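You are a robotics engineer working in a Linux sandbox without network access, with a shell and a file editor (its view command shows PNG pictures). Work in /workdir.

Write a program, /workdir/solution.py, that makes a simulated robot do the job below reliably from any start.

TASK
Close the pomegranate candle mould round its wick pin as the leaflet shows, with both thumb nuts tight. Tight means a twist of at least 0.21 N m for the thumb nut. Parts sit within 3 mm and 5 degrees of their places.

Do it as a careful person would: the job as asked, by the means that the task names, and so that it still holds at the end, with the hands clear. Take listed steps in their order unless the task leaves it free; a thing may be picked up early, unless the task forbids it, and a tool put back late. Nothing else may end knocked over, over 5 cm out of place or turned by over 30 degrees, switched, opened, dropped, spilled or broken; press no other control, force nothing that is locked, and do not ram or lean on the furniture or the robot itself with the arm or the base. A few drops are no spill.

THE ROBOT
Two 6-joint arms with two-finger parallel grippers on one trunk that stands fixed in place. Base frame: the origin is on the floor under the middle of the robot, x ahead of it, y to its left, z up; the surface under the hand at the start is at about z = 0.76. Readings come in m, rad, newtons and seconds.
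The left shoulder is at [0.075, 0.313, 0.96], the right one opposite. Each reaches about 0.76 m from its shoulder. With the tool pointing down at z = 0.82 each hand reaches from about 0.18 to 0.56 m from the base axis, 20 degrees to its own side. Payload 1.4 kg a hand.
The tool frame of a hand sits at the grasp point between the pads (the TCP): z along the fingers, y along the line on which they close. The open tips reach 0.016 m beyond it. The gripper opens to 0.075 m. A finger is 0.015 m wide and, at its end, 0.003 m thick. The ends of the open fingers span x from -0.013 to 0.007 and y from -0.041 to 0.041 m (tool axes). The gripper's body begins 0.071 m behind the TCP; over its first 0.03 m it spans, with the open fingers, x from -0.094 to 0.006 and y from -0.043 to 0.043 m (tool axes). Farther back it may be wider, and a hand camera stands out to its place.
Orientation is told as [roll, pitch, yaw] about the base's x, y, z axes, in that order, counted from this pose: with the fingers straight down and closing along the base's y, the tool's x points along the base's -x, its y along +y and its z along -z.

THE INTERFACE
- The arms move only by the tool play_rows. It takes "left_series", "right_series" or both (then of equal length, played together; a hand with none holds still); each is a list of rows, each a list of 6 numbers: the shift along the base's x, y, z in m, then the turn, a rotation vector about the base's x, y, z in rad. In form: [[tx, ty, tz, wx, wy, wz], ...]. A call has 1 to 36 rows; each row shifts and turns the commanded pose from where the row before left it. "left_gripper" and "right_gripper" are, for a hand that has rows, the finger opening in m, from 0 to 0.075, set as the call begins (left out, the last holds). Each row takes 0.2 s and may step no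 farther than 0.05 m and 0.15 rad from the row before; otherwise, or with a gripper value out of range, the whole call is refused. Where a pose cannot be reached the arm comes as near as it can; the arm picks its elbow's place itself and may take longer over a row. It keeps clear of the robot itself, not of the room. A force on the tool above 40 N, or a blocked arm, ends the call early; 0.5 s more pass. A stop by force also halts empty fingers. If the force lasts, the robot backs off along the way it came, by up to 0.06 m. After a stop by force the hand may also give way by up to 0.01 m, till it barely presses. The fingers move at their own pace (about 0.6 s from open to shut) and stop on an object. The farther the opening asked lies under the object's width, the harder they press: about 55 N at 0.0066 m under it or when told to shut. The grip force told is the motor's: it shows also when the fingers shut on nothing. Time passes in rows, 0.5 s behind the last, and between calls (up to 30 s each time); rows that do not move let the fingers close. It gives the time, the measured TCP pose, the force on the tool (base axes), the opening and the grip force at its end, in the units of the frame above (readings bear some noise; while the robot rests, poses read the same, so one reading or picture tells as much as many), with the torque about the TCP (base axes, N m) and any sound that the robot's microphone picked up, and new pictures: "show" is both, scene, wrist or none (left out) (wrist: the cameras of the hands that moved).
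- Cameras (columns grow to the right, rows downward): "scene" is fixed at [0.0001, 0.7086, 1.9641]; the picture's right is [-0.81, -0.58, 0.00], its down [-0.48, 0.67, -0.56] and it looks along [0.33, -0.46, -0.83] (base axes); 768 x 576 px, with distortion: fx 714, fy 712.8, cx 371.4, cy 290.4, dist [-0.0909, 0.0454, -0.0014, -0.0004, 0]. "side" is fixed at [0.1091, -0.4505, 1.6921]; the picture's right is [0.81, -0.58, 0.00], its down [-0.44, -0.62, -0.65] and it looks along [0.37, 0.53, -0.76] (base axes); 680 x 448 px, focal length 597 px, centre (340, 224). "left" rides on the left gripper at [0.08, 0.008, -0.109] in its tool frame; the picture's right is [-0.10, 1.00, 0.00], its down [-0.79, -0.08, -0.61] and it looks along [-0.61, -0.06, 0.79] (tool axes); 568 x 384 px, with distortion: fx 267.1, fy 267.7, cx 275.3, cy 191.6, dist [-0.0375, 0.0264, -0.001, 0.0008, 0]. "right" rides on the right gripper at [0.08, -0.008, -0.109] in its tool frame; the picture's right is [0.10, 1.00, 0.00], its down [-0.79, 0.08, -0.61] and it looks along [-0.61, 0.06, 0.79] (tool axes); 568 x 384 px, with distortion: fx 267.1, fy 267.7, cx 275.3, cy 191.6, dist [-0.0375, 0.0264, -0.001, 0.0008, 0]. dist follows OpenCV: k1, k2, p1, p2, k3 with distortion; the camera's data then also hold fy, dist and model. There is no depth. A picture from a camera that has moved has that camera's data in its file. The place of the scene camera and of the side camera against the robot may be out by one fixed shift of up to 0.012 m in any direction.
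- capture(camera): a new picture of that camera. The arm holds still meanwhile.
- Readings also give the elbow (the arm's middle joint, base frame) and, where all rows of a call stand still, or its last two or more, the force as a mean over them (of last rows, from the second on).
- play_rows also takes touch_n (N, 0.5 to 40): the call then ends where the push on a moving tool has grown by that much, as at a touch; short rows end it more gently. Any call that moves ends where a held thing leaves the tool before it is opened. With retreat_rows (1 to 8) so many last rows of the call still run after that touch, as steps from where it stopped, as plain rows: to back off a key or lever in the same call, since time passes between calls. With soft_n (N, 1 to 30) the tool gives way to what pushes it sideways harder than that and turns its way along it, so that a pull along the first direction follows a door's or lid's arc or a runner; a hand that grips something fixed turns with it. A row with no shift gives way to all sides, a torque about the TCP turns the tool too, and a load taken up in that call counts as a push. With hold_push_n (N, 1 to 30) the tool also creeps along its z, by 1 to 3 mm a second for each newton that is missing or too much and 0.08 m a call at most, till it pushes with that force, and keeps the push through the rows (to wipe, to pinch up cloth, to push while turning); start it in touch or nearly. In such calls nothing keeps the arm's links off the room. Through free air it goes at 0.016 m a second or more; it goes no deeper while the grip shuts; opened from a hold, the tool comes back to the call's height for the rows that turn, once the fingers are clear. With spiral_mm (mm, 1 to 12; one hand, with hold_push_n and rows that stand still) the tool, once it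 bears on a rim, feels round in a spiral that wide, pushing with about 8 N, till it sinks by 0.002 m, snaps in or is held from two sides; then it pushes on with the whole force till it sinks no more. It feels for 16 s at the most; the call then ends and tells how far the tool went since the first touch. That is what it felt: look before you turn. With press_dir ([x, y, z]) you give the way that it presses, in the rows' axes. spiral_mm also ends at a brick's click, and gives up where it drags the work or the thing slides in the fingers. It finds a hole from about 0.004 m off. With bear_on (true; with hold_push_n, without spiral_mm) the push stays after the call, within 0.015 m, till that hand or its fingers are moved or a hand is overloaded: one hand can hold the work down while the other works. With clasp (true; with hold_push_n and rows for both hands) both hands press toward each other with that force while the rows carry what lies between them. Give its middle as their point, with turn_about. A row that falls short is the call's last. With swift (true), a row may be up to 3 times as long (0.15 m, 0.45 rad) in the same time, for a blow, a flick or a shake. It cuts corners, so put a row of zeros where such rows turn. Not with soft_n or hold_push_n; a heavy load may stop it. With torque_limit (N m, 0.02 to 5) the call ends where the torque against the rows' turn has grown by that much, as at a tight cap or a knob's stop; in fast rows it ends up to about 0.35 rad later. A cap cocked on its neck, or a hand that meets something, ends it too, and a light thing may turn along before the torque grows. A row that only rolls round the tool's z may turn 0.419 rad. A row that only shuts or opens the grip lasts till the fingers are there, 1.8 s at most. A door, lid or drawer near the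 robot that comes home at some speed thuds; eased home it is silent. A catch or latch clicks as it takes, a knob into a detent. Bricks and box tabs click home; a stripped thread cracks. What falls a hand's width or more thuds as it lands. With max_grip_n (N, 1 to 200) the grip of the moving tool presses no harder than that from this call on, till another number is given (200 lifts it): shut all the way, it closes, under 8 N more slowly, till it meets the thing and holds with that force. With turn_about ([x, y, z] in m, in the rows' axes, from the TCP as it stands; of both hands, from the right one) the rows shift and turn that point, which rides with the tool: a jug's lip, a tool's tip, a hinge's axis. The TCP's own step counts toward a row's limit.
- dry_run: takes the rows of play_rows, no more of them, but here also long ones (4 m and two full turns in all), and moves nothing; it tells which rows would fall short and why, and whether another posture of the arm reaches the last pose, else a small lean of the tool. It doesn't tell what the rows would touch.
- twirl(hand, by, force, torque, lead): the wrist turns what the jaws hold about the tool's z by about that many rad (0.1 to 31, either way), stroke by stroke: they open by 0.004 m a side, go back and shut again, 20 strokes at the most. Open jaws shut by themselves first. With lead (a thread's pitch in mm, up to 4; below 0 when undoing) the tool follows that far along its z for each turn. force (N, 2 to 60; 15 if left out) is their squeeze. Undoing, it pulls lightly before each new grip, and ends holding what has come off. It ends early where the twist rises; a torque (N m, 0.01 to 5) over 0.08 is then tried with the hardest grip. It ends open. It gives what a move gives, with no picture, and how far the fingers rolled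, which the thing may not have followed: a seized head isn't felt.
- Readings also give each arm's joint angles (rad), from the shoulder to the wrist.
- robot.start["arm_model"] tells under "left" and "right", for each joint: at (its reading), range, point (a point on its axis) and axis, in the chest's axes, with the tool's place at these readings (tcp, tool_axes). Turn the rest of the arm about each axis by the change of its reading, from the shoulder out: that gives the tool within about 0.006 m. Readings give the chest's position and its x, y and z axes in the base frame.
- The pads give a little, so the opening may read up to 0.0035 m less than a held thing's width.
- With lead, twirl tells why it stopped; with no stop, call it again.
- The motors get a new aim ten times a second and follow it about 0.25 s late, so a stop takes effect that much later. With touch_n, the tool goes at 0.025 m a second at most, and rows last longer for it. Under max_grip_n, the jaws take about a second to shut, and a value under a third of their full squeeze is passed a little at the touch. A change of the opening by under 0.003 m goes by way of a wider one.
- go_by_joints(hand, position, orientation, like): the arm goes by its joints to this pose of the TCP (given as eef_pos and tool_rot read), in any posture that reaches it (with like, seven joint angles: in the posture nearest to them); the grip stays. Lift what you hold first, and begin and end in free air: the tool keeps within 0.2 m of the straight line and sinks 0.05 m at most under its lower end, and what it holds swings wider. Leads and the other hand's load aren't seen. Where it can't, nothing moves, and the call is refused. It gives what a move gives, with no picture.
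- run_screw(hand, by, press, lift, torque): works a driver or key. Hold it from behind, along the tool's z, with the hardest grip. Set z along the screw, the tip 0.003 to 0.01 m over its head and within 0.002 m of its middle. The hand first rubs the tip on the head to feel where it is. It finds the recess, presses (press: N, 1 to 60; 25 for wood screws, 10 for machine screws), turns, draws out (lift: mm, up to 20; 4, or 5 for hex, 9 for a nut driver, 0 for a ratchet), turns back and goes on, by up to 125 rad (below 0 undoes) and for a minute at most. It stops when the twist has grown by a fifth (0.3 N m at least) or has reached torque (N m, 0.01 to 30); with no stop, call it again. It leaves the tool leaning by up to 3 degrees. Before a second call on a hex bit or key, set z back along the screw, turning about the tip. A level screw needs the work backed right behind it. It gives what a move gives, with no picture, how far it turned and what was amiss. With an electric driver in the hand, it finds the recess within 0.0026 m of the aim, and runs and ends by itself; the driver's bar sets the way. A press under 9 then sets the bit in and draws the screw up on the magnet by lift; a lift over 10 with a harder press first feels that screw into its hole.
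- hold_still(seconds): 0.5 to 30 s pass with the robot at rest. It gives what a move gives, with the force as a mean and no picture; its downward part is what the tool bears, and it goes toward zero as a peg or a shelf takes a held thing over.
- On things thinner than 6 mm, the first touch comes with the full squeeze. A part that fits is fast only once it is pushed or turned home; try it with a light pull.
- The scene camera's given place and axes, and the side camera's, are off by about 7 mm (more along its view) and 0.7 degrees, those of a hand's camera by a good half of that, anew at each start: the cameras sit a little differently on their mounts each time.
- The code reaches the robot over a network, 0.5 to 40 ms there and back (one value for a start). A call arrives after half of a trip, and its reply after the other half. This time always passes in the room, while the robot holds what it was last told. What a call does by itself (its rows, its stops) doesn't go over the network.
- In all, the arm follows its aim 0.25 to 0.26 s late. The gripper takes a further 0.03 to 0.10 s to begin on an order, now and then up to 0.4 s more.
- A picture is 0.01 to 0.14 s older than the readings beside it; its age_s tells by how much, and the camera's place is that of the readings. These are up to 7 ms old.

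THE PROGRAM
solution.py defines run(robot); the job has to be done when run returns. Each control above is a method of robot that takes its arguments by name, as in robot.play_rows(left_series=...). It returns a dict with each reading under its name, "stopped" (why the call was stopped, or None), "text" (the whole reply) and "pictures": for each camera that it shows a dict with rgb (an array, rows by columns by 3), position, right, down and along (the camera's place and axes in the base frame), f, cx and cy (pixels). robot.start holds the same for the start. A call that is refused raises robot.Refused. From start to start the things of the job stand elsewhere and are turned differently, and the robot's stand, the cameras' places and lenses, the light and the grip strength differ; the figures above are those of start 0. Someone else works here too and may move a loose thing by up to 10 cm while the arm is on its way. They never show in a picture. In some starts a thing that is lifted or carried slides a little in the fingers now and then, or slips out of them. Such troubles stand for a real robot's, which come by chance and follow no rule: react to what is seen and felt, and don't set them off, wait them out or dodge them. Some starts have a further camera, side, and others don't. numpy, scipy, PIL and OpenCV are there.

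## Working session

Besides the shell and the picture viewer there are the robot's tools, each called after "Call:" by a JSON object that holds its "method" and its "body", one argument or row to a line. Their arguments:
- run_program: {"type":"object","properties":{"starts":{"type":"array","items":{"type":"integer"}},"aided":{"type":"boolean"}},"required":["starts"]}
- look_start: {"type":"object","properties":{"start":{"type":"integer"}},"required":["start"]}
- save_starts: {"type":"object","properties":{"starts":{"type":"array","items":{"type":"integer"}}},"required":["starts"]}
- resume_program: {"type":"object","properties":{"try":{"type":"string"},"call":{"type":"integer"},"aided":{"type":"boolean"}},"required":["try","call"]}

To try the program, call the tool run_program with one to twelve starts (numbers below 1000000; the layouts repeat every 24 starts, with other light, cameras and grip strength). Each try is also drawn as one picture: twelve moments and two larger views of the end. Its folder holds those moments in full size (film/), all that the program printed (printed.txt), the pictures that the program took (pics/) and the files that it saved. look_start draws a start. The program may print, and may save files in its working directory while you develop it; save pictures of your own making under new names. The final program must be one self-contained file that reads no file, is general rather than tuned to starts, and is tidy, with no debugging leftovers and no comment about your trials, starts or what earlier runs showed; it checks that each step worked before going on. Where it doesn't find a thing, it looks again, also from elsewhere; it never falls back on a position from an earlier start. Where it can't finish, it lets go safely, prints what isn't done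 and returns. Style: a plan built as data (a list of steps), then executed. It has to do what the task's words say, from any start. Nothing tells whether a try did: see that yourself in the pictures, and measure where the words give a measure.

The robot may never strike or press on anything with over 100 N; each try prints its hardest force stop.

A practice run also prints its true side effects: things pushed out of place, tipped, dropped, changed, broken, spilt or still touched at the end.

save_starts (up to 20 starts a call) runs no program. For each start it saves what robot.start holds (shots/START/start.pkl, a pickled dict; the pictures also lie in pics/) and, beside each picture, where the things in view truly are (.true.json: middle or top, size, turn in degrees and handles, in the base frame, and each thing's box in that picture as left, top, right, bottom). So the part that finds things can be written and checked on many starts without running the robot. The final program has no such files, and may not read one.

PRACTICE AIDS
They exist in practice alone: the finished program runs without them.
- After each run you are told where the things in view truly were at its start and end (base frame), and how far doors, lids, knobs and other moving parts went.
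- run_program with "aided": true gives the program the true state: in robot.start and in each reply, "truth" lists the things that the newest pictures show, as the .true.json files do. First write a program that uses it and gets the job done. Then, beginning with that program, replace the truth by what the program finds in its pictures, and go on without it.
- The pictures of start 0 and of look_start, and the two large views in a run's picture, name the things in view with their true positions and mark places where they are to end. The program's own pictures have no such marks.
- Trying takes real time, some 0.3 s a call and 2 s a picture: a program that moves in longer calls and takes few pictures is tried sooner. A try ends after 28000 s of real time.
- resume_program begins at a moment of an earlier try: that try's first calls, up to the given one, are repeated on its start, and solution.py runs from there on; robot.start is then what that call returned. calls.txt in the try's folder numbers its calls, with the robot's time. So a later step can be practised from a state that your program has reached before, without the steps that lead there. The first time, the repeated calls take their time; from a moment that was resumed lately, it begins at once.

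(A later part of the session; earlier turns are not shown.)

```bash
cd /workdir; cat src/50_belief.py src/60_scene.py
```

```text
# ---------------------------------------------------------------- what is known

FIT_NOISE = np.diag(spread(0.2, 0.15) ** 2)


class Thing:
    """A part. Its place is its pose on the base that it stands on, or in the room; None while it isn't found."""

    def __init__(self, shape):
        self.shape, self.name = shape, shape.name
        self.base = self.place = self.last_at = None

    @property
    def pose(self):
        if self.base is None:
            return self.place
        return None if self.base.pose is None else self.base.pose @ self.place

    def nudge(self, step):
        if self.place is not None:
            self.place = nudged(self.place, step)

    def lose(self, point):
        self.base, self.place, self.last_at = None, None, point


class Belief:
    """A Kalman filter over the arms' hidden errors and the things' places."""

    def __init__(self):
        self.slots, self.cov = {}, np.zeros((0, 0))

    def reset(self, owner, doubt):
        if owner not in self.slots:
            self.slots[owner] = len(self.cov) + np.arange(len(doubt))
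            self.cov = np.pad(self.cov, (0, len(doubt)))
        slot = self.slots[owner]
        self.cov[slot], self.cov[:, slot] = 0, 0
        self.loosen(owner, doubt)

    def loosen(self, owner, doubt):
        self.cov[self.slots[owner], self.slots[owner]] += np.square(doubt)

    def put(self, thing, place, doubt, base=None):
        thing.base, thing.place = base, place
        self.reset(thing, doubt)

    def forget_posture(self, arm):
        """The part of an arm's error that goes with its posture fades as it moves on."""
        kept = np.exp(-norm(arm.joints - arm.seen_from))
        slot = self.slots[arm][-6:]
        self.cov[slot] *= kept
        self.cov[:, slot] *= kept
        self.cov[slot, slot] += (1 - kept ** 2) * WANDER ** 2
        arm.errors[-6:] *= kept
        arm.seen_from = arm.joints

    def expect(self, arm, thing):
        """The thing's pose in the hand's camera, how that changes with the state, and its covariance."""
        def in_camera(errors):
            return inv(arm.fingers(None, errors) @ arm.lens) @ thing.pose
        T, H = in_camera(arm.errors), np.zeros((6, len(self.cov)))
        H[:, self.slots[arm]] = np.array([step_between(T, in_camera(arm.errors + step)) / 1e-5 for step in 1e-5 * np.eye(len(arm.errors))]).T
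        H[:, self.slots[thing]] = np.eye(6)
        if thing.base:
            H[:, self.slots[thing.base]] = adjoint(inv(thing.place))
        return T, H, H @ self.cov @ H.T

    def surprise(self, arm, thing, fit):
        """How many standard deviations the fit lies from what was expected."""
        T, _, cov = self.expect(arm, thing)
        miss = step_between(fit.pose, T)
        return np.sqrt(abs(miss @ np.linalg.solve(np.eye(6) + fit.info @ (cov + FIT_NOISE), fit.info) @ miss))

    def correct(self, arm, thing, fit):
        info = np.linalg.solve(np.eye(6) + fit.info @ FIT_NOISE, fit.info)
        total = np.zeros(len(self.cov))
        for _ in range(3):
            T, H, cov = self.expect(arm, thing)
            gain = self.cov @ H.T @ np.linalg.solve(np.eye(6) + info @ cov, info)
            step = gain @ (H @ total - step_between(fit.pose, T)) - total
            total += step
            for owner, slot in self.slots.items():
                owner.nudge(step[slot])
        self.cov -= gain @ H @ self.cov
        self.cov = (self.cov + self.cov.T) / 2


# ---------------------------------------------------------------- finding the parts

WORK_AREA = np.array([(0.15, -0.6), (0.74, 0.6)])
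MIDDLE_SPOTS = [(0.45, 0.0), (0.45, 0.14), (0.45, -0.14), (0.58, 0.0), (0.33, 0.0)]
SURVEY_SPOTS = [(0.53, 0.27), (0.56, -0.27), (0.63, -0.08), (0.63, -0.42), (0.63, 0.15), (0.63, 0.4), (0.4, -0.35), (0.4, 0.35),
                (0.45, -0.1), (0.45, 0.1), (0.3, -0.1), (0.3, 0.15)]
PLATE_VIEWS = [(0.22, 0, 0.15), (0.2, -0.9, 0.1), (0.2, 0.9, 0.1), (0.22, 0.4, 0.45), (0.18, -0.4, 0)]  # distance, swing, pitch
SIGHT = np.array([-0.4, 0, 0.917])  # from the camera to the middle of what the hand leaves free, in the tool's axes
PUSHED = spread((4, 4, 0), (0, 0, 3))
IN_HOLDER, PIN_DEPTH, PIN_PLAY = shift(z=4 * MM), 10 * MM, spread(0.4, (3, 3, 1))
PATCH_AREAS = {"pink": 0.122 * 0.058, "yellow": 0.028 ** 2}


def in_work_area(point):
    return (WORK_AREA[0] < point[:2]).all() and (point[:2] < WORK_AREA[1]).all()


class Scene:
    """The arms and the parts, and the looking that keeps track of them."""

    def __init__(self, robot):
        self.arms = self.left, self.right = Arm(robot, "left"), Arm(robot, "right")
        self.things = [Thing(shape) for shape in (PLATE, LOWER, UPPER, HOLDER, PIN, NUT, NUT)]
        self.plate, self.lower, self.upper, self.holder, self.pin, *self.nuts = self.things
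        self.belief, self.searches = Belief(), Counter()
        for arm in self.arms:
            self.belief.reset(arm, ARM_SPREAD)

    def park(self, *arms):
        for arm in arms or self.arms:
            out_of_the_way = hand_pose((0.28, 0.42 * np.sign(arm.shoulder[1]), 1.0), 0, 0)
            if norm(arm.fingers()[:3, 3] - out_of_the_way[:3, 3]) > 0.05:
                arm.travel(out_of_the_way)

    def make_room_for(self, arm):
        self.park(*(other for other in self.arms if other is not arm))

    def arm_for(self, point):
        """The free arm on that side, or near the middle the one that is there already."""
        return min(self.arms, key=lambda arm: (bool(arm.load), norm(arm.shoulder - point) + 0.4 * norm(arm.fingers()[:3, 3] - point)))

    def aim_camera(self, arm, point, distance, swing=0.0, pitch=0.1):
        """Turns the hand's camera on the point, from as near to the swing and the pitch as the arm can."""
        options, costs = [], []
        for share in (1, 0.6, 0.2):
            for more in np.arange(0, 0.8, 0.1):
                T = hand_pose((0, 0, 0), arm.bearing(point) + swing * share, pitch + more)
                options.append(arm.raised(shift(*(point - apply(T, CAMERA_AT + distance * SIGHT))) @ T))
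                costs.append(3 * more - 3 * share)
        self.make_room_for(arm)
        arm.travel(options[np.argmin(arm.strain(np.array(options)) + costs)])

    def look(self, arm):
        view = arm.look()
        self.belief.forget_posture(arm)
        if arm.load:
            self.measure_load(arm, view)
        return view

    def measure_load(self, arm, view):
        """Sees how the load sits in the fingers, which let it slide along their pads but hardly across them."""
        lever = adjoint(arm.as_grasped)
        prior = lever.T @ stiffness((2, 0.5, 2), (0.7, 2, 0.7)) @ lever
        def fit_from(start):
            return view.fit(arm.load.shape, inv(arm.lens) @ start, prior, 8)
        fit = fit_from(arm.as_grasped)
        if fit.match < max(arm.load_match - 0.15, GOOD_MATCH):
            starts = [shift(x * MM, 0, z * MM) @ turn(y=y * DEG) @ arm.in_hand for x in (0, -4, 4) for z in (0, 4, 8, 12) for y in (0, -5, 5)]
            other = fit_from(arm.lens @ max(map(fit_from, starts), key=lambda fit: fit.match).pose)
            if other.match > max(fit.match + 0.1, GOOD_MATCH):
                fit, arm.as_grasped = other, arm.lens @ other.pose
        if fit.match > GOOD_MATCH:
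            arm.in_hand, arm.load_match = arm.lens @ fit.pose, fit.match
        arm.load.place = arm.fingers() @ arm.in_hand

    def screened(self, thing):
        """The thing's shape, with the other things as what may hide it."""
        screens = []
        for other in self.things:
            if other.base is thing or other is not thing and other.pose is not None and thing.pose is not None:
                T = other.place if other.base is thing else inv(thing.pose) @ other.pose
                screens += [(T, ends) for ends in other.shape.boxes if norm(T[:3, 3]) < 0.2]
        return replace(thing.shape, screens=screens)

    def track(self, arm, view, thing):
        """Corrects the belief by this view of the thing, if it shows about where it is expected."""
        if thing.pose is None:
            return False
        shape = self.screened(thing)
        T, _, cov = self.belief.expect(arm, thing)
        prior = inv(4 * cov + np.diag(spread(1, 0.7) ** 2))
        fits = [view.fit(shape, start, prior, 6) for start in (T, view.slide(shape, T)[1])]
        fits = [view.fit(shape, fit.pose, prior / 4, 2) for fit in fits if fit.match] + [NO_FIT]
        fit = max(fits, key=lambda fit: fit.match * fit.seen ** 0.2)
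        if fit.match < GOOD_MATCH or fit.seen < 0.1:
            return False
        if self.belief.surprise(arm, thing, fit) > 6 and fit.match > SURE_MATCH and fit.seen > 0.25:
            self.belief.loosen(thing.base or thing, PUSHED)
        if self.belief.surprise(arm, thing, fit) > 7:
            return False
        self.belief.correct(arm, thing, fit)
        return True

    def observe(self, arm, *things):
        """Takes a picture, and gives those of the things that it shows in their places."""
        view = self.look(arm)
        return [thing for thing in things if self.track(arm, view, thing)]

    def confirm(self, thing, needed=2):
        """Whether so many views from different sides show the thing in its place; if not, it counts as lost."""
        point = apply(thing.pose, thing.shape.hull).mean(0)
        bases = self.mould() if thing.base is self.plate else [thing.base] if thing.base else []
        arm, views = self.arm_for(point), 0
        for swing in (0.6, -0.6, 0, 1.1, -1.1):
            self.aim_camera(arm, point, 0.17, swing)
            views += thing in self.observe(arm, *(base for base in bases if base is not thing), thing)
            if views == needed:
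                return True
        thing.lose(point)
        return False

    def mould(self):
        return [self.plate] + [half for half in (self.lower, self.upper) if half.base is self.plate]

    def adopt(self, arm, view, thing, fit):
        """Takes the fit for the thing's new place."""
        T = view.camera @ fit.pose
        if thing is self.plate:
            self.belief.put(thing, shift(z=TABLE - T[2, 3]) @ upright(T), spread((30, 30, 0.5), (0.05, 0.05, 10)))
        elif tilt(T) < 15 * DEG:
            self.belief.put(thing, upright(T), spread(20, (3, 3, 10)))
        else:
            self.belief.put(thing, T, spread(20, (10, 10, 1)))
        self.belief.correct(arm, thing, fit)

    def spot_plate(self, arm, view):
        """Looks for the plate all over the view: any red spot may be one of its wax drops."""
        places = [view.on_level(pixel, TABLE + PLATE_TOP * MM) for pixel in view.drops[view.free(view.drops)]]
        guesses = [shift(*place) @ spin @ shift(*-drop) for place in places if in_work_area(place) and view.distance(place) < 0.42
                   for drop in PLATE.drops[[0, -1]] for spin in spins(60)]
        fit = view.search(self.screened(self.plate), guesses, 12)
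        if fit.match < SURE_MATCH or fit.seen < 0.5:
            return False
        if self.plate.pose is not None and self.belief.surprise(arm, self.plate, fit) < 10:
            self.belief.correct(arm, self.plate, fit)
        else:
            self.adopt(arm, view, self.plate, fit)
        return True

    def find_plate(self, arm):
        for swing in (0, 0.6, -0.6):
            for spot in MIDDLE_SPOTS:
                self.aim_camera(arm, np.r_[spot, TABLE], 0.26, swing)
                if self.spot_plate(arm, self.look(arm)):
                    return
        raise Setback("the clamp plate is nowhere to be seen")

    def calibrate(self, arm):
        """Learns the arm's errors from views of the plate, which lies level on the table."""
        self.find_plate(arm)
        views, fingers = 0, False
        for distance, swing, pitch in PLATE_VIEWS:
            self.aim_camera(arm, apply(self.plate.pose, (0, 0, 0.03)), distance, swing * np.sign(arm.shoulder[1]), pitch)
            fingers = fingers or arm.find_fingers()
            view = self.look(arm)
            views += self.spot_plate(arm, view) if not views else self.track(arm, view, self.plate) or self.spot_plate(arm, view)
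        if not fingers or views < 4:
            raise Setback(f"the {arm.side} camera doesn't show the fingers and the plate clearly")

    def strange_patches(self, view, colour):
        """Patches of the colour in the work area that no known thing accounts for."""
        known = [apply(inv(view.camera) @ thing.pose, thing.shape.hull) for thing in self.things
                 if thing.pose is not None and thing.shape.colour == colour]
        view.known = view.outline([hull for hull in known if hull[:, 2].min() > 0.02], 5)
        return [place for place in view.patches(colour, PATCH_AREAS[colour]) if in_work_area(place)]

    def recognise(self, view, place, colour):
        """For each shape of that colour and each way that it may lie: its best fit to the patch, on the table or on the mould."""
        sight = view.camera[:3, 3] - place
        levels = (5, 25, 50, 82) if norm(place - self.plate.pose[:3, 3]) < 0.14 else (5,)
        spots = [shift(*place + sight * (level - 5) * MM / sight[2] - (0, 0, 13 * MM)) for level in levels]
        return {(shape, lie): view.search(shape, [spot @ rest for spot in spots for rest in shape.rests(lie, int(0.5 / shape.hull[:, 0].max() / 2))])
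                for shape in (LOWER, UPPER, HOLDER, NUT) if shape.colour == colour for lie in shape.lies}

    def inspect(self, place, colour):
        """Close looks at a patch, till it is plain what it is; where that is a missing thing, it is found."""
        arm, votes = self.arm_for(place), Counter()
        for swing, enough in ((0, 0.72), (0.7, 0.62), (-0.7, 0.5)):
            self.aim_camera(arm, place, 0.2 if colour == "pink" else 0.17, swing)
            view = self.look(arm)
            near = [other for other in self.strange_patches(view, colour) if norm(other - place) < 0.07]
            if not near:
                return
            fits = self.recognise(view, min(near, key=lambda other: norm(other - place)), colour)
            votes.update({kind: fit.match for kind, fit in fits.items()})
            kind = max(votes, key=votes.get)
            if fits[kind].match > enough:
                for thing in [thing for thing in self.things if thing.shape is kind[0] and thing.place is None][:1]:
                    self.adopt(arm, view, thing, fits[kind])
                return

    def survey(self, thing, distance):
        """Views of the table with the arms that took them, beginning where the thing last was; each survey looks from another side."""
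        swing = (0, 0.7, -0.7)[self.searches[thing] % 3]
        self.searches[thing] += 1
        last = thing.last_at
        for spot in SURVEY_SPOTS if last is None else [last[:2]] + sorted(SURVEY_SPOTS, key=lambda spot: norm(spot - last[:2])):
            point = np.r_[spot, TABLE]
            arm = self.arm_for(point)
            self.aim_camera(arm, point, distance, swing)
            yield arm, self.look(arm)

    def find_by_colour(self, thing):
        """Looks for the thing, and on the way finds the other missing things that it sees."""
        inspected = []
        for _, view in self.survey(thing, 0.3):
            for colour in PATCH_AREAS:
                missing = [other for other in self.things if other.shape.colour == colour and other.place is None]
                places = [place for place in self.strange_patches(view, colour) if view.distance(place) < 0.42] if missing else []
                matches = [max(fit.match for fit in self.recognise(view, place, colour).values()) for place in places]
                for match, place in sorted(zip(matches, places), key=lambda item: -item[0]):
                    fresh = all(norm(place - other) > 0.02 for other in inspected)
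                    if fresh and match > GOOD_MATCH and any(other.place is None for other in missing):
                        inspected.append(place)
                        self.inspect(place, colour)
            if thing.place is not None:
                return

    def find_pin(self):
        """The pin stands in its holder at first; once lost, it may stand there or in the mould, or lie on the table."""
        self.find(self.holder)
        pin, last = self.pin, self.pin.last_at
        for base, place in [(self.holder, IN_HOLDER)] + [(self.plate, self.pin_seat())] * (self.lower.base is self.plate):
            if last is None or norm((base.pose @ place)[:2, 3] - last[:2]) < 0.05:
                self.belief.put(pin, place, PIN_PLAY, base)
                if last is None or self.confirm(pin):
                    return
        pin.lose(last)
        for arm, view in self.survey(pin, 0.22):
            score, rod = max(view.rods(int(PIN_LENGTH)), key=lambda item: item[0])
            fit = view.search(PIN, [rod @ PIN.rests(PIN.lies[0], 180)[0]])
            if score > 0.15 and fit.match > GOOD_MATCH:
                self.belief.put(pin, view.camera @ fit.pose, spread(6, (3, 3, 1)))
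                if self.confirm(pin):
                    return
        pin.lose(last)

    def pin_seat(self):
        return self.lower.place @ shift(z=CAVITY_FLOOR * MM - PIN_DEPTH)

    def find(self, *things):
        """Looks for those of the things, and of what they stand on, whose place isn't known."""
        for thing in things:
            if thing.base:
                self.find(thing.base)
            elif thing.place is None and thing is self.plate:
                self.find_plate(self.arm_for(thing.last_at))
            elif thing.place is None:
                self.find(self.plate)
                self.find_pin() if thing is self.pin else self.find_by_colour(thing)
            if thing.pose is None:
                raise Setback(f"the {thing.name} is nowhere to be seen")
```

```bash
cd /workdir; cat src/70_handling.py src/80_job.py
```

```text
# ---------------------------------------------------------------- handling the parts

REST_SPOTS = [(0.27, -0.06), (0.28, -0.2)]  # bare table between the robot and the work
LIFT = ((0, 0), (0.06, 0))  # moves that must be possible from a place: a rise and a turn each
WAYS_IN = [(0, 17, 0), (0, 9, 1)] + [(slant, 17, 10 * abs(slant)) for slant in (0.1, -0.1, 0.2, -0.2, 0.28, -0.28, 0.35, -0.35)]
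REGRASP, MOST_RESTS = 3.0, 3
SEEK = np.array([(0, 0), (2, 0), (-2, 0), (0, 2), (0, -2), (3.5, 0), (-3.5, 0), (2, 2), (-2, 2), (2, -2), (-2, -2)]) * MM


class Handler(Scene):
    """Chooses grasps, picks things up and sets them down."""

    def __init__(self, robot):
        super().__init__(robot)
        self.failed_picks = []

    def crowding(self, thing, hands, opening, floor):
        """What it costs that the hand comes near the floor or other things; infinite where it would run into them."""
        points, sizes = hand_body(opening)
        heights = hands[:, 2, :3] @ points.T + hands[:, 2, 3:] - sizes
        low = (np.where(sizes > 0, TABLE + 7 * MM, floor[:, None] + 1 * MM) - heights).max(1)
        gaps = np.where(low < 3 * MM, 1.0, 0.0)
        for other in self.things:
            if other is not thing and other.pose is not None:
                local = inv(other.pose) @ hands
                near = (norm(local[:, :3, 3], axis=1) < 0.27) & (gaps > 1 * MM)
                body = points @ local[near, :3, :3].swapaxes(1, 2) + local[near, None, :3, 3]
                for ends in other.shape.boxes:
                    gaps[near] = np.minimum(gaps[near], (norm(body - np.clip(body, *ends), axis=2) - sizes).min(1))
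        return np.where(gaps > 1 * MM, 3 * np.exp(-gaps / (3 * MM)) + np.maximum(low, 0) / MM, np.inf)

    def costs(self, thing, places, grasps, moves, spare=12 * MM):
        """For each arm, place and grasp: how awkward it is to hold the thing there and make the moves."""
        hands = places[:, None] @ grasps
        floor = np.broadcast_to((places[:, 2, :3] @ thing.shape.hull.T + places[:, 2, 3:]).min(1)[:, None], hands.shape[:2])
        down, cost = hands[..., 2, 2] < -0.4, np.full((2, *hands.shape[:2]), np.inf)
        cost[:, down] = 2 * (1 + hands[down, 2, 2]) + self.crowding(thing, hands[down], thing.shape.width + spare, floor[down])
        for arm, table in zip(self.arms, cost):
            for rise, spin in moves:
                place, grasp = np.nonzero(np.isfinite(table))
                if len(place):
                    table[place, grasp] += arm.strain(shift(z=rise) @ places[place] @ turn(z=spin) @ grasps[grasp]) / len(moves)
        return cost

    def least_costs(self, thing, place, moves):
        """For each arm and grasp: the cost with the thing at the place, or turned so that it comes to the same."""
        return self.costs(thing, place @ thing.shape.twins, thing.shape.grasps, moves).min(1)

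    def load_costs(self, arm, places, moves):
        """The costs of the places for the load as the arm holds it."""
        return self.costs(arm.load, places, inv(arm.in_hand)[None], moves)[self.arms.index(arm), :, 0]

    def rests(self, thing):
        """Poses on the table in which the thing can be put aside."""
        others = [other.pose[:2, 3] for other in self.things if other is not thing and other.pose is not None]
        spot = max(REST_SPOTS, key=lambda spot: min([0.15] + [norm(spot - other) for other in others]))
        return shift(*spot, TABLE) @ np.vstack([thing.shape.rests(lie, 30) for lie in thing.shape.lies + thing.shape.tips])

    def detours(self, thing, direct):
        """What it costs to go on from each rest, and what each arm and grasp cost when rests may be used."""
        table = np.array([self.least_costs(thing, rest, LIFT) for rest in self.rests(thing)])
        to_go = direct
        for _ in range(MOST_RESTS):
            onward = (table + to_go).min((1, 2)) + REGRASP
            to_go = np.minimum(direct, (table + onward[:, None, None]).min(0))
        return onward, to_go

    def choose_grasp(self, thing, direct):
        """The arm, the grasp, the slant and the opening that begin the easiest way to the goal."""
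        shape, places = thing.shape, thing.pose @ thing.shape.twins
        picks = np.array([self.costs(thing, places, shape.grasps @ turn(x=slant), LIFT, spare * MM) + cost for slant, spare, cost in WAYS_IN])
        picks += 20 * norm(shape.grasps[:, :2, 3], axis=1)
        hands = places[:, None] @ shape.grasps
        for failed in self.failed_picks:
            picks += REGRASP * (hands[..., :3, 1] @ failed[:3, 1]) ** 6 * (norm(hands[..., :3, 3] - failed[:3, 3], axis=2) < 0.03)
        total = picks + direct[:, None]
        if total.min() > picks.min() + REGRASP + 1:
            total = picks + self.detours(thing, direct)[1][:, None]
        if np.isinf(total.min()):
            thing.lose(thing.pose[:3, 3])
            raise Setback(f"no grasp brings the {thing.name} to its place")
        way, arm, twin, grasp = np.unravel_index(total.argmin(), total.shape)
        slant, spare, _ = WAYS_IN[way]
        return self.arms[arm], shape.twins[twin] @ shape.grasps[grasp], slant, shape.width + spare * MM

    def close_in(self, arm, hand, watched, opening, heights):
        """Brings the open hand down in stages, with a look before each; hand gives its pose so high over the goal."""
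        self.make_room_for(arm)
        self.belief.loosen(watched[0], spread(2, (0, 0, 1)) if watched[0] is self.plate else spread(2, 1))
        arm.travel(hand(heights[0]), opening=opening)
        misses = 0
        for height in heights[1:]:
            misses = 0 if self.observe(arm, *watched) else misses + 1
            if misses > (height < 0.01):
                watched[0].lose(hand(0)[:3, 3])
                raise Setback(f"the {watched[0].name} isn't where it was")
            if not arm.line(hand(height), trim=True, pace=0.008):
                raise Setback("the hand met something on its way down")

    def pick(self, thing, arm, grasp, slant, opening):
        """Closes in on the thing, grips it and lifts it."""
        def hand(height):
            return shift(z=height) @ thing.pose @ grasp @ turn(x=slant)
        self.failed_picks.append(hand(0))
        self.close_in(arm, hand, [thing.base, thing] if thing.base else [thing], opening, (0.06, 0.035, 0.018, 0.007))
        flat = thing is self.pin and thing.base is None
        arm.line(hand(-0.005 if flat else 0), trim=True, pace=0.004)
        arm.grip(0)
        if not arm.holds(thing.shape):
            thing.lose(thing.pose[:3, 3])
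            raise Setback(f"the fingers missed the {thing.name}")
        self.failed_picks.pop()
        x, _, z = (0, 0, 0) if flat else (inv(arm.fingers()) @ hand(0))[:3, 3]
        arm.load, arm.load_match, start = thing, SURE_MATCH, hand(0)
        arm.in_hand = arm.as_grasped = shift(x, 0, z) @ inv(grasp)
        thing.base, thing.place = None, arm.fingers() @ arm.in_hand
        arm.line(shift(z=0.025) @ start, pace=0.005)
        arm.rise(pace=0.012)
        self.look(arm)

    def release(self, arm, place=None, doubt=None):
        """Eases off, opens the fingers and draws them up. The load is now at that place on the plate, or else to be looked for."""
        arm.follow([arm.joints])
        thing, arm.load = arm.load, None
        if place is None:
            thing.lose(arm.fingers()[:3, 3])
        else:
            self.belief.put(thing, place, doubt, self.plate)
        arm.grip(thing.shape.width + 12 * MM)
        arm.rise(pace=0.012)

    def put_aside(self, arm, onward=0.0):
        """Sets the load down on the table, in the rest that is easiest now and from there on; if none suits, just as it hangs."""
        thing = arm.load
        places = self.rests(thing)[:, None] @ thing.shape.twins
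        costs = self.load_costs(arm, places.reshape(-1, 4, 4), LIFT).reshape(places.shape[:2]) + np.minimum(onward, 100).reshape(-1, 1)
        hand = places[np.unravel_index(costs.argmin(), costs.shape)] @ inv(arm.in_hand)
        if np.isinf(costs.min()):
            hand = hand_pose(hand[:3, 3], arm.bearing(hand[:3, 3]), 0.1)
            lowest = np.vstack([apply(arm.in_hand, thing.shape.hull), FINGER])
            hand = shift(z=TABLE - apply(hand, lowest)[:, 2].min()) @ hand
        self.make_room_for(arm)
        arm.travel(shift(z=0.03) @ hand)
        arm.line(shift(z=0.012) @ hand)
        arm.line(shift(z=-0.004) @ hand, trim=True, pace=0.003)
        self.release(arm)

    def holder_of(self, thing):
        return next((arm for arm in self.arms if arm.load is thing), None)

    def lies_at(self, thing, seat, height):
        """Whether the thing, looked for if need be, is already at the seat or up to so high over it; it then counts as part of the mould."""
        self.find(self.plate, thing)
        if thing.base is self.holder or self.holder_of(thing):
            return False
        place = inv(self.plate.pose) @ thing.pose
        gaps = np.array([step_between(seat @ twin, place) for twin in thing.shape.twins])
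        there = (abs(gaps - (0, 0, height / 2, 0, 0, 0)) < spread((4, 4, 2.5 + height / 2 / MM), 8)).all(1).any()
        if there and thing.base is None:
            self.belief.put(thing, place, spread(2, 2), self.plate)
        return there

    def fetch(self, thing, seat, moves):
        """Ends with the thing in a hand that can bring it to the seat on the plate; gives that arm and the seat as it suits it."""
        for _ in range(2 * MOST_RESTS):
            self.find(self.plate, thing)
            goal = self.plate.pose @ seat
            direct = self.least_costs(thing, goal, moves)
            if not self.holder_of(thing):
                self.pick(thing, *self.choose_grasp(thing, direct))
            arm = self.holder_of(thing)
            costs = self.load_costs(arm, goal @ thing.shape.twins, moves)
            if np.isfinite(costs.min()):
                return arm, seat @ thing.shape.twins[costs.argmin()]
            self.put_aside(arm, self.detours(thing, direct)[0])
        raise Setback(f"no grasp brings the {thing.name} to its place")

    def holding_at(self, arm, seat, height, aside=(0, 0)):
        """The hand's pose that has its load so high over the seat."""
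        return shift(*aside, height) @ self.plate.pose @ seat @ inv(arm.in_hand)

    def height_over(self, arm, seat):
        return arm.fingers()[2, 3] - self.holding_at(arm, seat, 0)[2, 3]

    def hover(self, arm, seat, entry):
        """Brings the load over the seat, with a look at the mould past it on the way."""
        self.make_room_for(arm)
        over = arm.raised(self.holding_at(arm, seat, 0))
        for beside in sorted((over @ shift(y=side) for side in (0.06, -0.06)), key=arm.strain):
            arm.travel(arm.fingers(np.clip(arm.solve(beside)[0], *arm.limits)))
            if self.observe(arm, *self.mould()):
                break
        else:
            self.plate.lose(self.plate.pose[:3, 3])
            raise Setback("the mould isn't where it was")
        arm.travel(self.holding_at(arm, seat, entry + 0.035))
        arm.line(self.holding_at(arm, seat, entry + 0.018), trim=True, pace=0.006)

    def touch_down(self, arm, seat, entry, aside, depth):
        """A last look, then down on the seat's entry, and on so much deeper if nothing is in the way."""
        self.observe(arm, *self.mould())
        aside = rot((0, 0, heading(arm.fingers()[:3, 1]) - np.pi / 2))[:2, :2] @ aside
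        for height in (0.009, 0.003):
            arm.line(self.holding_at(arm, seat, entry + height, aside), trim=True, pace=0.003)
        arm.line(self.holding_at(arm, seat, entry - depth, aside), pace=0.002)
        return aside

    def insert(self, arm, seat, entry):
        """Finds the way into the seat, which begins so high over it, and lowers the load all the way."""
        self.hover(arm, seat, entry)
        for offset in SEEK:
            self.touch_down(arm, seat, entry, offset, 0.009)
            if self.height_over(arm, seat) < entry - 0.004:
                for depth in (0.002, 0.005, 0.009):
                    arm.line(self.holding_at(arm, seat, -depth), pace=0.006)
                    if self.height_over(arm, seat) < 0.0015:
                        return
            arm.line(self.holding_at(arm, seat, entry + 0.022), pace=0.008)
        raise Setback(f"the {arm.load.name} doesn't go into its place")

    def get_clear(self):
        """Lifts the hands above the parts; one without a load opens first."""
        for arm in self.arms:
            if arm.raised(arm.fingers())[2, 3] > arm.fingers()[2, 3] + 0.01:
                if not arm.load:
                    arm.grip(arm.opening + 12 * MM)
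                arm.rise(pace=0.012)

    def withdraw(self):
        for arm in self.arms:
            if arm.load:
                self.put_aside(arm)
        self.park()


# ---------------------------------------------------------------- the job

Step = namedtuple("Step", "what action details", defaults=[()])
TRIES = 6
LOWER_SEAT, UPPER_SEAT = shift(z=PLATE_TOP * MM), shift(z=(PLATE_TOP + LOWER_TOP) * MM)
NUT_SEATS = [shift(x * MM, 0, (PLATE_TOP + LOWER_TOP + UPPER_TOP) * MM) for x in (STUD_X, -STUD_X)]
MOST_OFF, MOST_TILT = 2.7 * MM, 4.0 * DEG  # the task allows 3 mm and 5 degrees
SNUG, ENOUGH, TIGHT = 0.2, 0.3, 0.38  # N m; the task asks for 0.21
LEAD, FIRST_TURN = 1.25 * MM, 1.2
PIN_TOP_GRASPS = grasps([(0, 0, 78)], LEANS, 8, [yaw + side for side in (0, np.pi) for yaw in (0, 0.3, -0.3)])


def entry_over(seat):
    """How high over its seat a part meets the studs."""
    return STUD_TOP * MM - seat[2, 3]


class Job(Handler):
    """The leaflet's steps. Each checks its own result, and raises a setback if that isn't right."""

    def check(self, thing, seat):
        """Two views have to show the thing at its seat."""
        if not self.confirm(thing):
            raise Setback(f"the {thing.name} isn't where it was put")
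        if norm(thing.place[:3, 3] - seat[:3, 3]) > MOST_OFF or tilt(thing.place) > MOST_TILT:
            raise Setback(f"the {thing.name} isn't all the way in its place")

    def seat_half(self, half, seat):
        entry = entry_over(seat)
        if not self.lies_at(half, seat, 0):
            arm, turned = self.fetch(half, seat, ((0, 0), (entry + 0.03, 0)))
            self.insert(arm, turned, entry)
            self.release(arm, turned, spread(1.5, 1.5))
        self.check(half, seat)

    def set_pin(self):
        seat = self.pin_seat()
        if not self.lies_at(self.pin, seat, 0):
            arm, turned = self.fetch(self.pin, seat, ((0, 0), (PIN_DEPTH + 0.04, 0)))
            self.insert(arm, turned, PIN_DEPTH)
            self.release(arm, seat, PIN_PLAY)
        self.right_pin()

    def right_pin(self):
        """The pin is loose in its hole. While it leans too far, a pad tips it a little past upright, against the hole's other side."""
        def hand(height):
            return shift(z=height) @ self.plate.pose @ goal @ PIN_TOP_GRASPS[grasp]
        self.find(self.plate)
        for _ in range(5):
            self.belief.put(self.pin, self.pin_seat(), PIN_PLAY, self.plate)
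            if not self.confirm(self.pin):
                raise Setback("the wick pin isn't in the mould")
            if tilt(self.pin.place) < MOST_TILT:
                return
            goal = self.pin_seat() @ turn(z=heading(self.pin.place[:3, 2]) - heading(self.pin_seat()[:3, 1])) @ turn(x=1.8 * DEG)
            costs = self.costs(self.pin, (self.plate.pose @ goal)[None], PIN_TOP_GRASPS, LIFT, 25 * MM)[:, 0]
            index, grasp = np.unravel_index(costs.argmin(), costs.shape)
            arm = self.arms[index]
            self.close_in(arm, hand, self.mould(), 30 * MM, (0.045, 0.022, 0.007))
            arm.line(hand(0), trim=True, pace=0.004)
            for opening in (PIN.width + 1 * MM, 30 * MM):
                arm.grip(opening)
            arm.rise(pace=0.012)
        raise Setback("the wick pin keeps leaning")

    def start_nut(self, nut, seat):
        """Sets the nut on its stud and turns it, pressing lightly, till a light pull shows that the thread has caught."""
        entry = entry_over(seat)
        if self.lies_at(nut, seat, entry):
            return
        arm, seat = self.fetch(nut, seat, ((entry, 0), (entry + 0.03, 0), (entry, -FIRST_TURN / 2), (entry, -FIRST_TURN)))
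        self.hover(arm, seat, entry)
        turned = [seat @ turn(z=-angle) for angle in np.linspace(0, FIRST_TURN, 9)]
        for offset in SEEK:
            aside = self.touch_down(arm, seat, entry, offset, 0.005)
            arm.line(*(self.holding_at(arm, step, entry - 0.005, aside) for step in turned), torque_limit=SNUG)
            if self.resists_pull(arm):
                self.release(arm, shift(z=entry) @ seat, spread(1, 2))
                return
            arm.line(*(self.holding_at(arm, step, entry + 0.003, aside) for step in turned[::-1]))
            arm.line(self.holding_at(arm, seat, entry + 0.02), pace=0.005)
        raise Setback("the thumb nut doesn't catch its thread")

    @staticmethod
    def resists_pull(arm):
        """Eases off the push, then pulls a little: a nut that has caught its thread holds the hand back."""
        pressed, readings = arm.fingers(arm.aim), []
        for rise in (0.008, 0.012):
            arm.line(shift(z=rise) @ pressed, pace=0.002)
            readings.append((arm.felt("wrist_force"), arm.fingers()[2, 3]))
        force, rise = np.diff(readings, axis=0)[0]
        arm.line(shift(z=0.005) @ pressed, pace=0.003)
        return force < -2 and rise < 0.003

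    def choose_stroke(self, nut, seat):
        """The arm that can turn the nut farthest in one go, and its poses on the plate during that stroke."""
        costs = self.costs(nut, self.plate.pose @ seat @ NUT.twins, NUT.grasps, ((0, 0), (0.04, 0)))
        costs[costs > CRAMPED / 2] = np.inf
        for length in (15, 13, 11, 9, 7, 5):
            total = sum(np.roll(costs, back, 1) for back in range(length))
            if np.isfinite(total.min()):
                arm, first, grasp = np.unravel_index(total.argmin(), total.shape)
                return self.arms[arm], seat @ NUT.twins[first - np.arange(length)] @ NUT.grasps[grasp]
        raise Setback("neither hand can turn the thumb nut")

    def tighten(self, nut, seat):
        """Runs the nut down stroke by stroke till it is snug, and then gives it the full twist."""
        def hands(over):
            return shift(z=height + over) @ self.plate.pose @ stroke
        self.start_nut(nut, seat)
        arm, stroke = self.choose_stroke(nut, seat)
        angle = norm(step_between(stroke[0], stroke[1])[3:]) * (len(stroke) - 1)
        height, opening = max(nut.place[2, 3] - seat[2, 3], 0), NUT.width + 10 * MM
        self.close_in(arm, lambda over: hands(over)[0], [*self.mould(), nut], opening, (0.04, 0.02, 0.008))
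        snug, tight = height < 1.5 * MM, False
        for _ in range(int(8 * 2 * np.pi / angle)):
            arm.line(hands(0)[0], trim=True)
            if snug:
                snug, tight = False, self.twist(arm, nut, hands(0))
            else:
                self.grip_nut(arm, nut)
                snug = not arm.line(*hands(0)[1:], torque_limit=SNUG, swing=0.14)
                height = max(height - LEAD * angle / (2 * np.pi), 0)
            arm.grip(opening)
            if tight:
                break
            here = np.argmin([norm(gap_between(arm.fingers(), hand)[3:]) for hand in hands(0)])
            arm.line(*hands(0)[here::-1], swing=0.14)
        arm.rise(pace=0.012)
        self.belief.put(nut, seat, spread((1, 1, 4), 2), self.plate)
        self.check(nut, seat)
        if not tight:
            raise Setback("the thumb nut doesn't get tight")

    @staticmethod
    def grip_nut(arm, nut):
        arm.grip(0)
        if not arm.holds(NUT):
            nut.lose(arm.fingers()[:3, 3])
            raise Setback("the fingers missed the thumb nut")

    def twist(self, arm, nut, hands):
        """Turns in short steps, and tells whether the torque, beyond what the empty hand shows, became enough."""
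        arm.line(hands[1])
        free, most = arm.felt("torque"), 0.0
        self.grip_nut(arm, nut)
        for step in [nudged(a, share * step_between(a, b)) for a, b in zip(hands[1:5], hands[2:]) for share in (1 / 3, 2 / 3, 1)]:
            arm.line(step)
            most = max(most, arm.felt("torque") - free)
            if most > TIGHT:
                break
        return most > ENOUGH


def make_plan(job):
    first, second = zip(job.nuts, NUT_SEATS)
    return [
        Step("get the left arm's bearings", job.calibrate, (job.left,)),
        Step("get the right arm's bearings", job.calibrate, (job.right,)),
        Step("find the parts", job.find, (job.lower, job.pin, job.upper, *job.nuts)),
        Step("put the lower half over the studs", job.seat_half, (job.lower, LOWER_SEAT)),
        Step("stand the wick pin in the lower half", job.set_pin),
        Step("close the mould with the upper half", job.seat_half, (job.upper, UPPER_SEAT)),
        Step("start the first thumb nut", job.start_nut, first),
        Step("start the second thumb nut", job.start_nut, second),
        Step("tighten the first thumb nut", job.tighten, first),
        Step("tighten the second thumb nut", job.tighten, second),
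        Step("make sure that the first thumb nut is still tight", job.tighten, first),
        Step("leave the wick pin upright", job.right_pin),
    ]


def carry_out(job, step):
    for _ in range(TRIES):
        try:
            job.get_clear()
            step.action(*step.details)
            return True
        except Setback as why:
            print(f"To {step.what}: {why}.")
    return False


def run(robot):
    job = Job(robot)
    plan = make_plan(job)
    while plan and carry_out(job, plan[0]):
        plan.pop(0)
    carry_out(job, Step("take the hands away", job.withdraw))
    print("Not done: " + "; ".join(step.what for step in plan) + "." if plan else "The mould is closed and both thumb nuts are tight.")
```

```bash
cd /workdir; cat devfoot.py mk.sh build.sh off.py mo.py ed.py
```

```text
# ---- dev instrumentation
import pickle, time, traceback, sys, builtins
np.set_printoptions(precision=1, suppress=True, linewidth=200)
U6 = spread(1, 1)
LOG = open('log.txt', 'w'); N = [0, 0]; T0 = time.time(); ROB = [None]; ITEMS = []; TRUTH = [[]]; TT = [0, 0]
def log(*a): builtins.print(f'[{N[0]}]', *a, file=LOG, flush=True)
def print(*a): builtins.print(*a); log('##', *a)
class Counted:
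    def __init__(s, r): s.r = r; s.start = r.start; s.Refused = r.Refused; s.last = r.start
    def __reduce__(s): return (int, ())
    def __getattr__(s, k):
        f = getattr(s.r, k)
        def g(**a):
            N[0] += 1; t = time.time(); r = f(**a); s.last = r; TRUTH[0] = r.get('truth') or (TRUTH[0] if not r.get('pictures') else []); TT[1 if r.get('pictures') else 0] += time.time() - t; N[1] += bool(r.get('pictures'))
            if r.get('stopped'): log('   STOP', r['stopped'][:140])
            for l in r.get('text', '').split('\n'):
                if any(w in l.lower() for w in ('sound', 'heard', 'short', 'thud', 'crack', 'click')): log('   TEXT', l[:200])
            return r
        return g
def overlay(v, items, s=2):
    im = cv2.resize(v.rgb, None, fx=s, fy=s, interpolation=cv2.INTER_CUBIC)
    for sh, T in items:
        P, u, n = v.lay(sh, T)
        for q in u[v.shown(sh, T, P)]: cv2.circle(im, tuple(((q + .5) * s).astype(int)), 1, (0, 255, 0), -1)
    return im[::-1, ::-1]
LASTV = [None]
def flush_view():
    if LASTV[0]:
        v, n = LASTV[0]; cv2.imwrite(f'o{n:03d}.jpg', overlay(v, ITEMS)[..., ::-1], [1, 80])
    ITEMS.clear()
def wrap(cls, name, before=None, after=None):
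    f = getattr(cls, name); static = isinstance(next(c.__dict__[name] for c in cls.__mro__ if name in c.__dict__), staticmethod)
    def g(*a, **k):
        x = before(*a, **k) if before else None
        r = f(*a, **k)
        if after: after(r, x, *a, **k)
        return r
    setattr(cls, name, staticmethod(g) if static else g)
TN = {'clamp plate': 'mould clamp plate', 'pin holder': 'wick pin'}
def terr(thing):
    tr = [t for t in TRUTH[0] if t['name'] == TN.get(thing.name, thing.name)]
    if not tr or thing.pose is None: return ''
    c = apply(thing.pose, (0, 0, {PLATE: .0425, HOLDER: .0465}.get(thing.shape, thing.shape.hull[:, 2].max() / 2)))
    t = min(tr, key=lambda t: norm(c - t['centre']))
    return f"err{(c - t['centre']) / MM} tilt {tilt(thing.pose) / DEG:.1f}/{t.get('tilt')}"
def a_look(v, x, arm):
    flush_view(); LASTV[0] = (v, N[0]); log(' look', arm.side[0], arm.fingers()[:3, 3] / MM)
    if SAVE: pickle.dump(dict(p=ROB[0].last['pictures'][arm.side], cam=v.camera, hidden=v.hidden, truth=TRUTH[0]), open(f'v{N[0]:03d}.pkl', 'wb'))
SAVE = True
wrap(Arm, 'look', after=a_look)
wrap(Arm, 'find_fingers', after=lambda r, x, arm: log('  fingers', r))
CORR = [None]
def b_corr(b, arm, thing, fit):
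    ITEMS.append((JOB[0].screened(thing), fit.pose)); CORR[0] = 1
    return step_between(b.expect(arm, thing)[0], fit.pose) / U6, b.surprise(arm, thing, fit)
wrap(Belief, 'correct', b_corr, lambda r, x, b, arm, thing, fit: log('   ', thing.name[:9], 'm%.2f s%.2f' % (fit.match, fit.seen), x[0], 'sur%.1f' % x[1], terr(thing)))
def a_track(r, x, s, arm, view, thing):
    if not r and thing.pose is not None:
        sh = s.screened(thing); T = s.belief.expect(arm, thing)[0]; f = view.fit(sh, T, stiffness(3, 3), 6)
        log('    MISS', thing.name[:9], 'm%.2f s%.2f' % (f.match, f.seen), 'sur%.1f' % s.belief.surprise(arm, thing, f) if f.match else '')
wrap(Scene, 'track', after=a_track)
def a_load(r, x, s, arm, view):
    ITEMS.append((arm.load.shape, inv(arm.lens) @ arm.in_hand))
    log('    held m%.2f' % view.fit(arm.load.shape, inv(arm.lens) @ arm.in_hand, stiffness(.3, .3), 2).match, gap_between(arm.as_grasped, arm.in_hand) / U6, 'w%.1f' % (arm.opening / MM), terr(arm.load))
wrap(Scene, 'measure_load', after=a_load)
wrap(Scene, 'recognise', lambda *a: time.time(), lambda r, x, s, v, p, c: log('    rec', c, p[:2] / MM, ' '.join('%s%d:%.2f' % (k[0].name[:3], k[1][0], f.match) for k, f in r.items()), '%.1fs' % (time.time() - x)))
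wrap(Scene, 'spot_plate', after=lambda r, x, *a: log('    spot_plate', r))
def state(arm):
    r = arm.reply; h = arm.side
    return f"lag{gap_between(arm.fingers(arm.aim), arm.fingers()) / U6} F{np.array(r[h + '_wrist_force'])} Tz{r[h + '_torque'][2]:.2f} w{arm.opening / MM:.1f}"
wrap(Arm, 'line', after=lambda r, x, arm, *t, **k: log('  line', 'z%.1f' % (arm.fingers()[2, 3] / MM), 'T' if k.get('trim') else '', state(arm)))
wrap(Arm, 'felt', after=lambda r, x, arm, w: log('  felt', w, '%.3f' % r, 'z%.1f' % (arm.fingers()[2, 3] / MM)))
wrap(Handler, 'choose_grasp', lambda *a: time.time(), lambda r, x, s, th, d: log(' grasp', th.name, r[0].side, 'lean%.0f' % (180 - tilt(r[1]) / DEG), r[1][:3, 3] / MM, r[2:], '%.1fs' % (time.time() - x)))
wrap(Handler, 'put_aside', lambda s, arm, *a: print('   put aside', arm.load.name))
wrap(Handler, 'touch_down', after=lambda r, x, s, arm, seat, entry, aside, d: log(' touch', aside / MM, (inv(s.plate.pose @ seat) @ arm.fingers() @ arm.in_hand)[:3, 3] / MM, 'entry %.0f' % (entry / MM)))
wrap(Job, 'choose_stroke', after=lambda r, x, s, n, seat: log(' stroke', r[0].side, len(r[1]), 'lean%.0f' % (180 - tilt(r[1][0]) / DEG)))
wrap(Scene, 'confirm', after=lambda r, x, s, th, *a: log(' confirm', th.name, r, (th.place[:3, 3] / MM, 'tilt%.1f' % (tilt(th.place) / DEG)) if th.place is not None else None))
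wrap(Job, 'resists_pull', after=lambda r, x, arm: log(' resists', r))
wrap(Job, 'twist', after=lambda r, x, *a: log(' twist', r))
wrap(Handler, 'lies_at', after=lambda r, x, s, th, *a: log(' lies_at', th.name, r))
JOB = [None]
wrap(Scene, '__init__', after=lambda r, x, s, robot: JOB.__setitem__(0, s))
_carry = carry_out
def carry_out(job, step):
    log('== STEP', step.what, '%.0fs' % (time.time() - T0))
    pickle.dump((job.arms, job.things, job.belief), open(f's{N[0]:03d}.pkl', 'wb')) if False else None
    return _carry(job, step)
_run = run
def run(robot):
    ROB[0] = Counted(robot); TRUTH[0] = robot.start.get('truth') or []; log('wall', time.strftime('%H:%M:%S'))
    try: _run(ROB[0])
    except Exception: print(traceback.format_exc()[-1500:])
    flush_view(); print(time.strftime('%H:%M:%S'), 'calls', N[0], 'pics', N[1], 'real %.0fs (moves %.0f, pics %.0f)' % (time.time() - T0, *TT))
#!/bin/bash
cd /workdir; sh build.sh; cat lib.py devfoot.py $1 > solution.py; python3 -c "import ast;ast.parse(open('solution.py').read())"
#!/bin/bash
cd /workdir; cat src/[0-9]*.py > lib.py
import json,pickle,glob,time,sys
from lib import *
np.set_printoptions(precision=1,suppress=True,linewidth=200)
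class Fake:
    Refused=RuntimeError
    def __init__(s,n): s.start=pickle.load(open(f'shots/{n}/start.pkl','rb'))
def truths(n):
    th={}
    for f in glob.glob(f'shots/{n}/pics/*.true.json'):
        for t in json.load(open(f))['things']: th[(t['name'],tuple(t['centre']))]=t
    return list(th.values())
def mkjob(n,off=(0,0)):
    job=Job(Fake(n)); tr=truths(n)
    def P(t,h): return shift(t['centre'][0]+off[0],t['centre'][1]+off[1],t['centre'][2]-h)@turn(z=t['yaw']*DEG)
    g=lambda nm:[t for t in tr if t['name']==nm]
    job.plate.place=P(g('mould clamp plate')[0],.0425)
    if g('lower mould half'): job.lower.place=P(g('lower mould half')[0],.017)
    if g('upper mould half'): job.upper.place=P(g('upper mould half')[0],.015)
    if g('wick pin'):
        job.holder.place=P(g('wick pin')[0],.0465); job.pin.base=job.holder; job.pin.place=shift(z=.004)
    for nut,t in zip(job.nuts,g('thumb nut')): nut.place=P(t,.009)
    for a in job.arms: a.opening=OPEN
    return job
if __name__=='__main__':
  for n in map(int,sys.argv[1:]) if sys.argv[1:] else range(24):
    job=mkjob(n); out=[]
    def go(thing,seat,moves):
        if thing.pose is None: out.append(f'{thing.name[:5]} ?'); return
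        t=time.time()
        goal=job.plate.pose@seat; direct=job.least_costs(thing,goal,moves)
        try:
            arm,g,sl,op=job.choose_grasp(thing,direct)
            c=job.costs(thing,goal@thing.shape.twins,g[None],moves)[job.arms.index(arm)].min()
            out.append(f"{thing.name[:3]} {arm.side[0]}{180-tilt(g)/DEG:.0f} s{sl/DEG:.0f} c{c:.1f} t{time.time()-t:.0f}")
        except Setback as e: out.append(f'{thing.name[:3]} NONE d{np.isfinite(direct).sum(1)}')
        thing.base,thing.place=job.plate,seat
    e=entry_over(LOWER_SEAT); go(job.lower,LOWER_SEAT,((0,0),(e+.03,0)))
    job.lower.base,job.lower.place=job.plate,LOWER_SEAT
    go(job.pin,job.pin_seat(),((0,0),(PIN_DEPTH+.04,0)))
    e=entry_over(UPPER_SEAT); go(job.upper,UPPER_SEAT,((0,0),(e+.03,0)))
    for nut,seat in zip(job.nuts,NUT_SEATS):
        e=entry_over(seat); go(nut,seat,((e,0),(e+.03,0),(e,-FIRST_TURN/2),(e,-FIRST_TURN)))
    for nut,seat in zip(job.nuts,NUT_SEATS):
        try: arm,st=job.choose_stroke(nut,seat); out.append(f'{arm.side[0]}{len(st)}/{180-tilt(st[0])/DEG:.0f}')
        except Setback: out.append('NOSTROKE')
    cs=[job.costs(job.pin,(job.plate.pose@job.pin_seat()@turn(z=a))[None],PIN_TOP_GRASPS,LIFT,25*MM).min() for a in np.arange(0,3.1,.3)]
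    print(n,' | '.join(out),'pin%.1f'%max(cs),flush=True)
import sys,glob,cv2
from mont import mont
run=glob.glob('runs/'+sys.argv[1]+'*')[0]; fs=sorted(glob.glob(run+'/o*.jpg'))
sel=[f for f in fs if len(sys.argv)<5 or any(k in f.split('/')[-1] for k in sys.argv[4:])]
mont([cv2.imread(f)[...,::-1] for f in sel],int(sys.argv[2]),'v/a.png',float(sys.argv[3]),[f.split('/')[-1][:-4] for f in sel])
def sub(p,*pairs):
    p='/workdir/'+p; s=open(p).read()
    for a,b in zip(pairs[::2],pairs[1::2]):
        assert s.count(a)==1,(s.count(a),a); s=s.replace(a,b)
    open(p,'w').write(s)
def cut(p,start,end,new):
    p='/workdir/'+p; s=open(p).read(); assert s.count(start)==1,(s.count(start),start)
    i=s.index(start); j=s.index(end,i+len(start)) if end else len(s); open(p,'w').write(s[:i]+new+s[j:])
```

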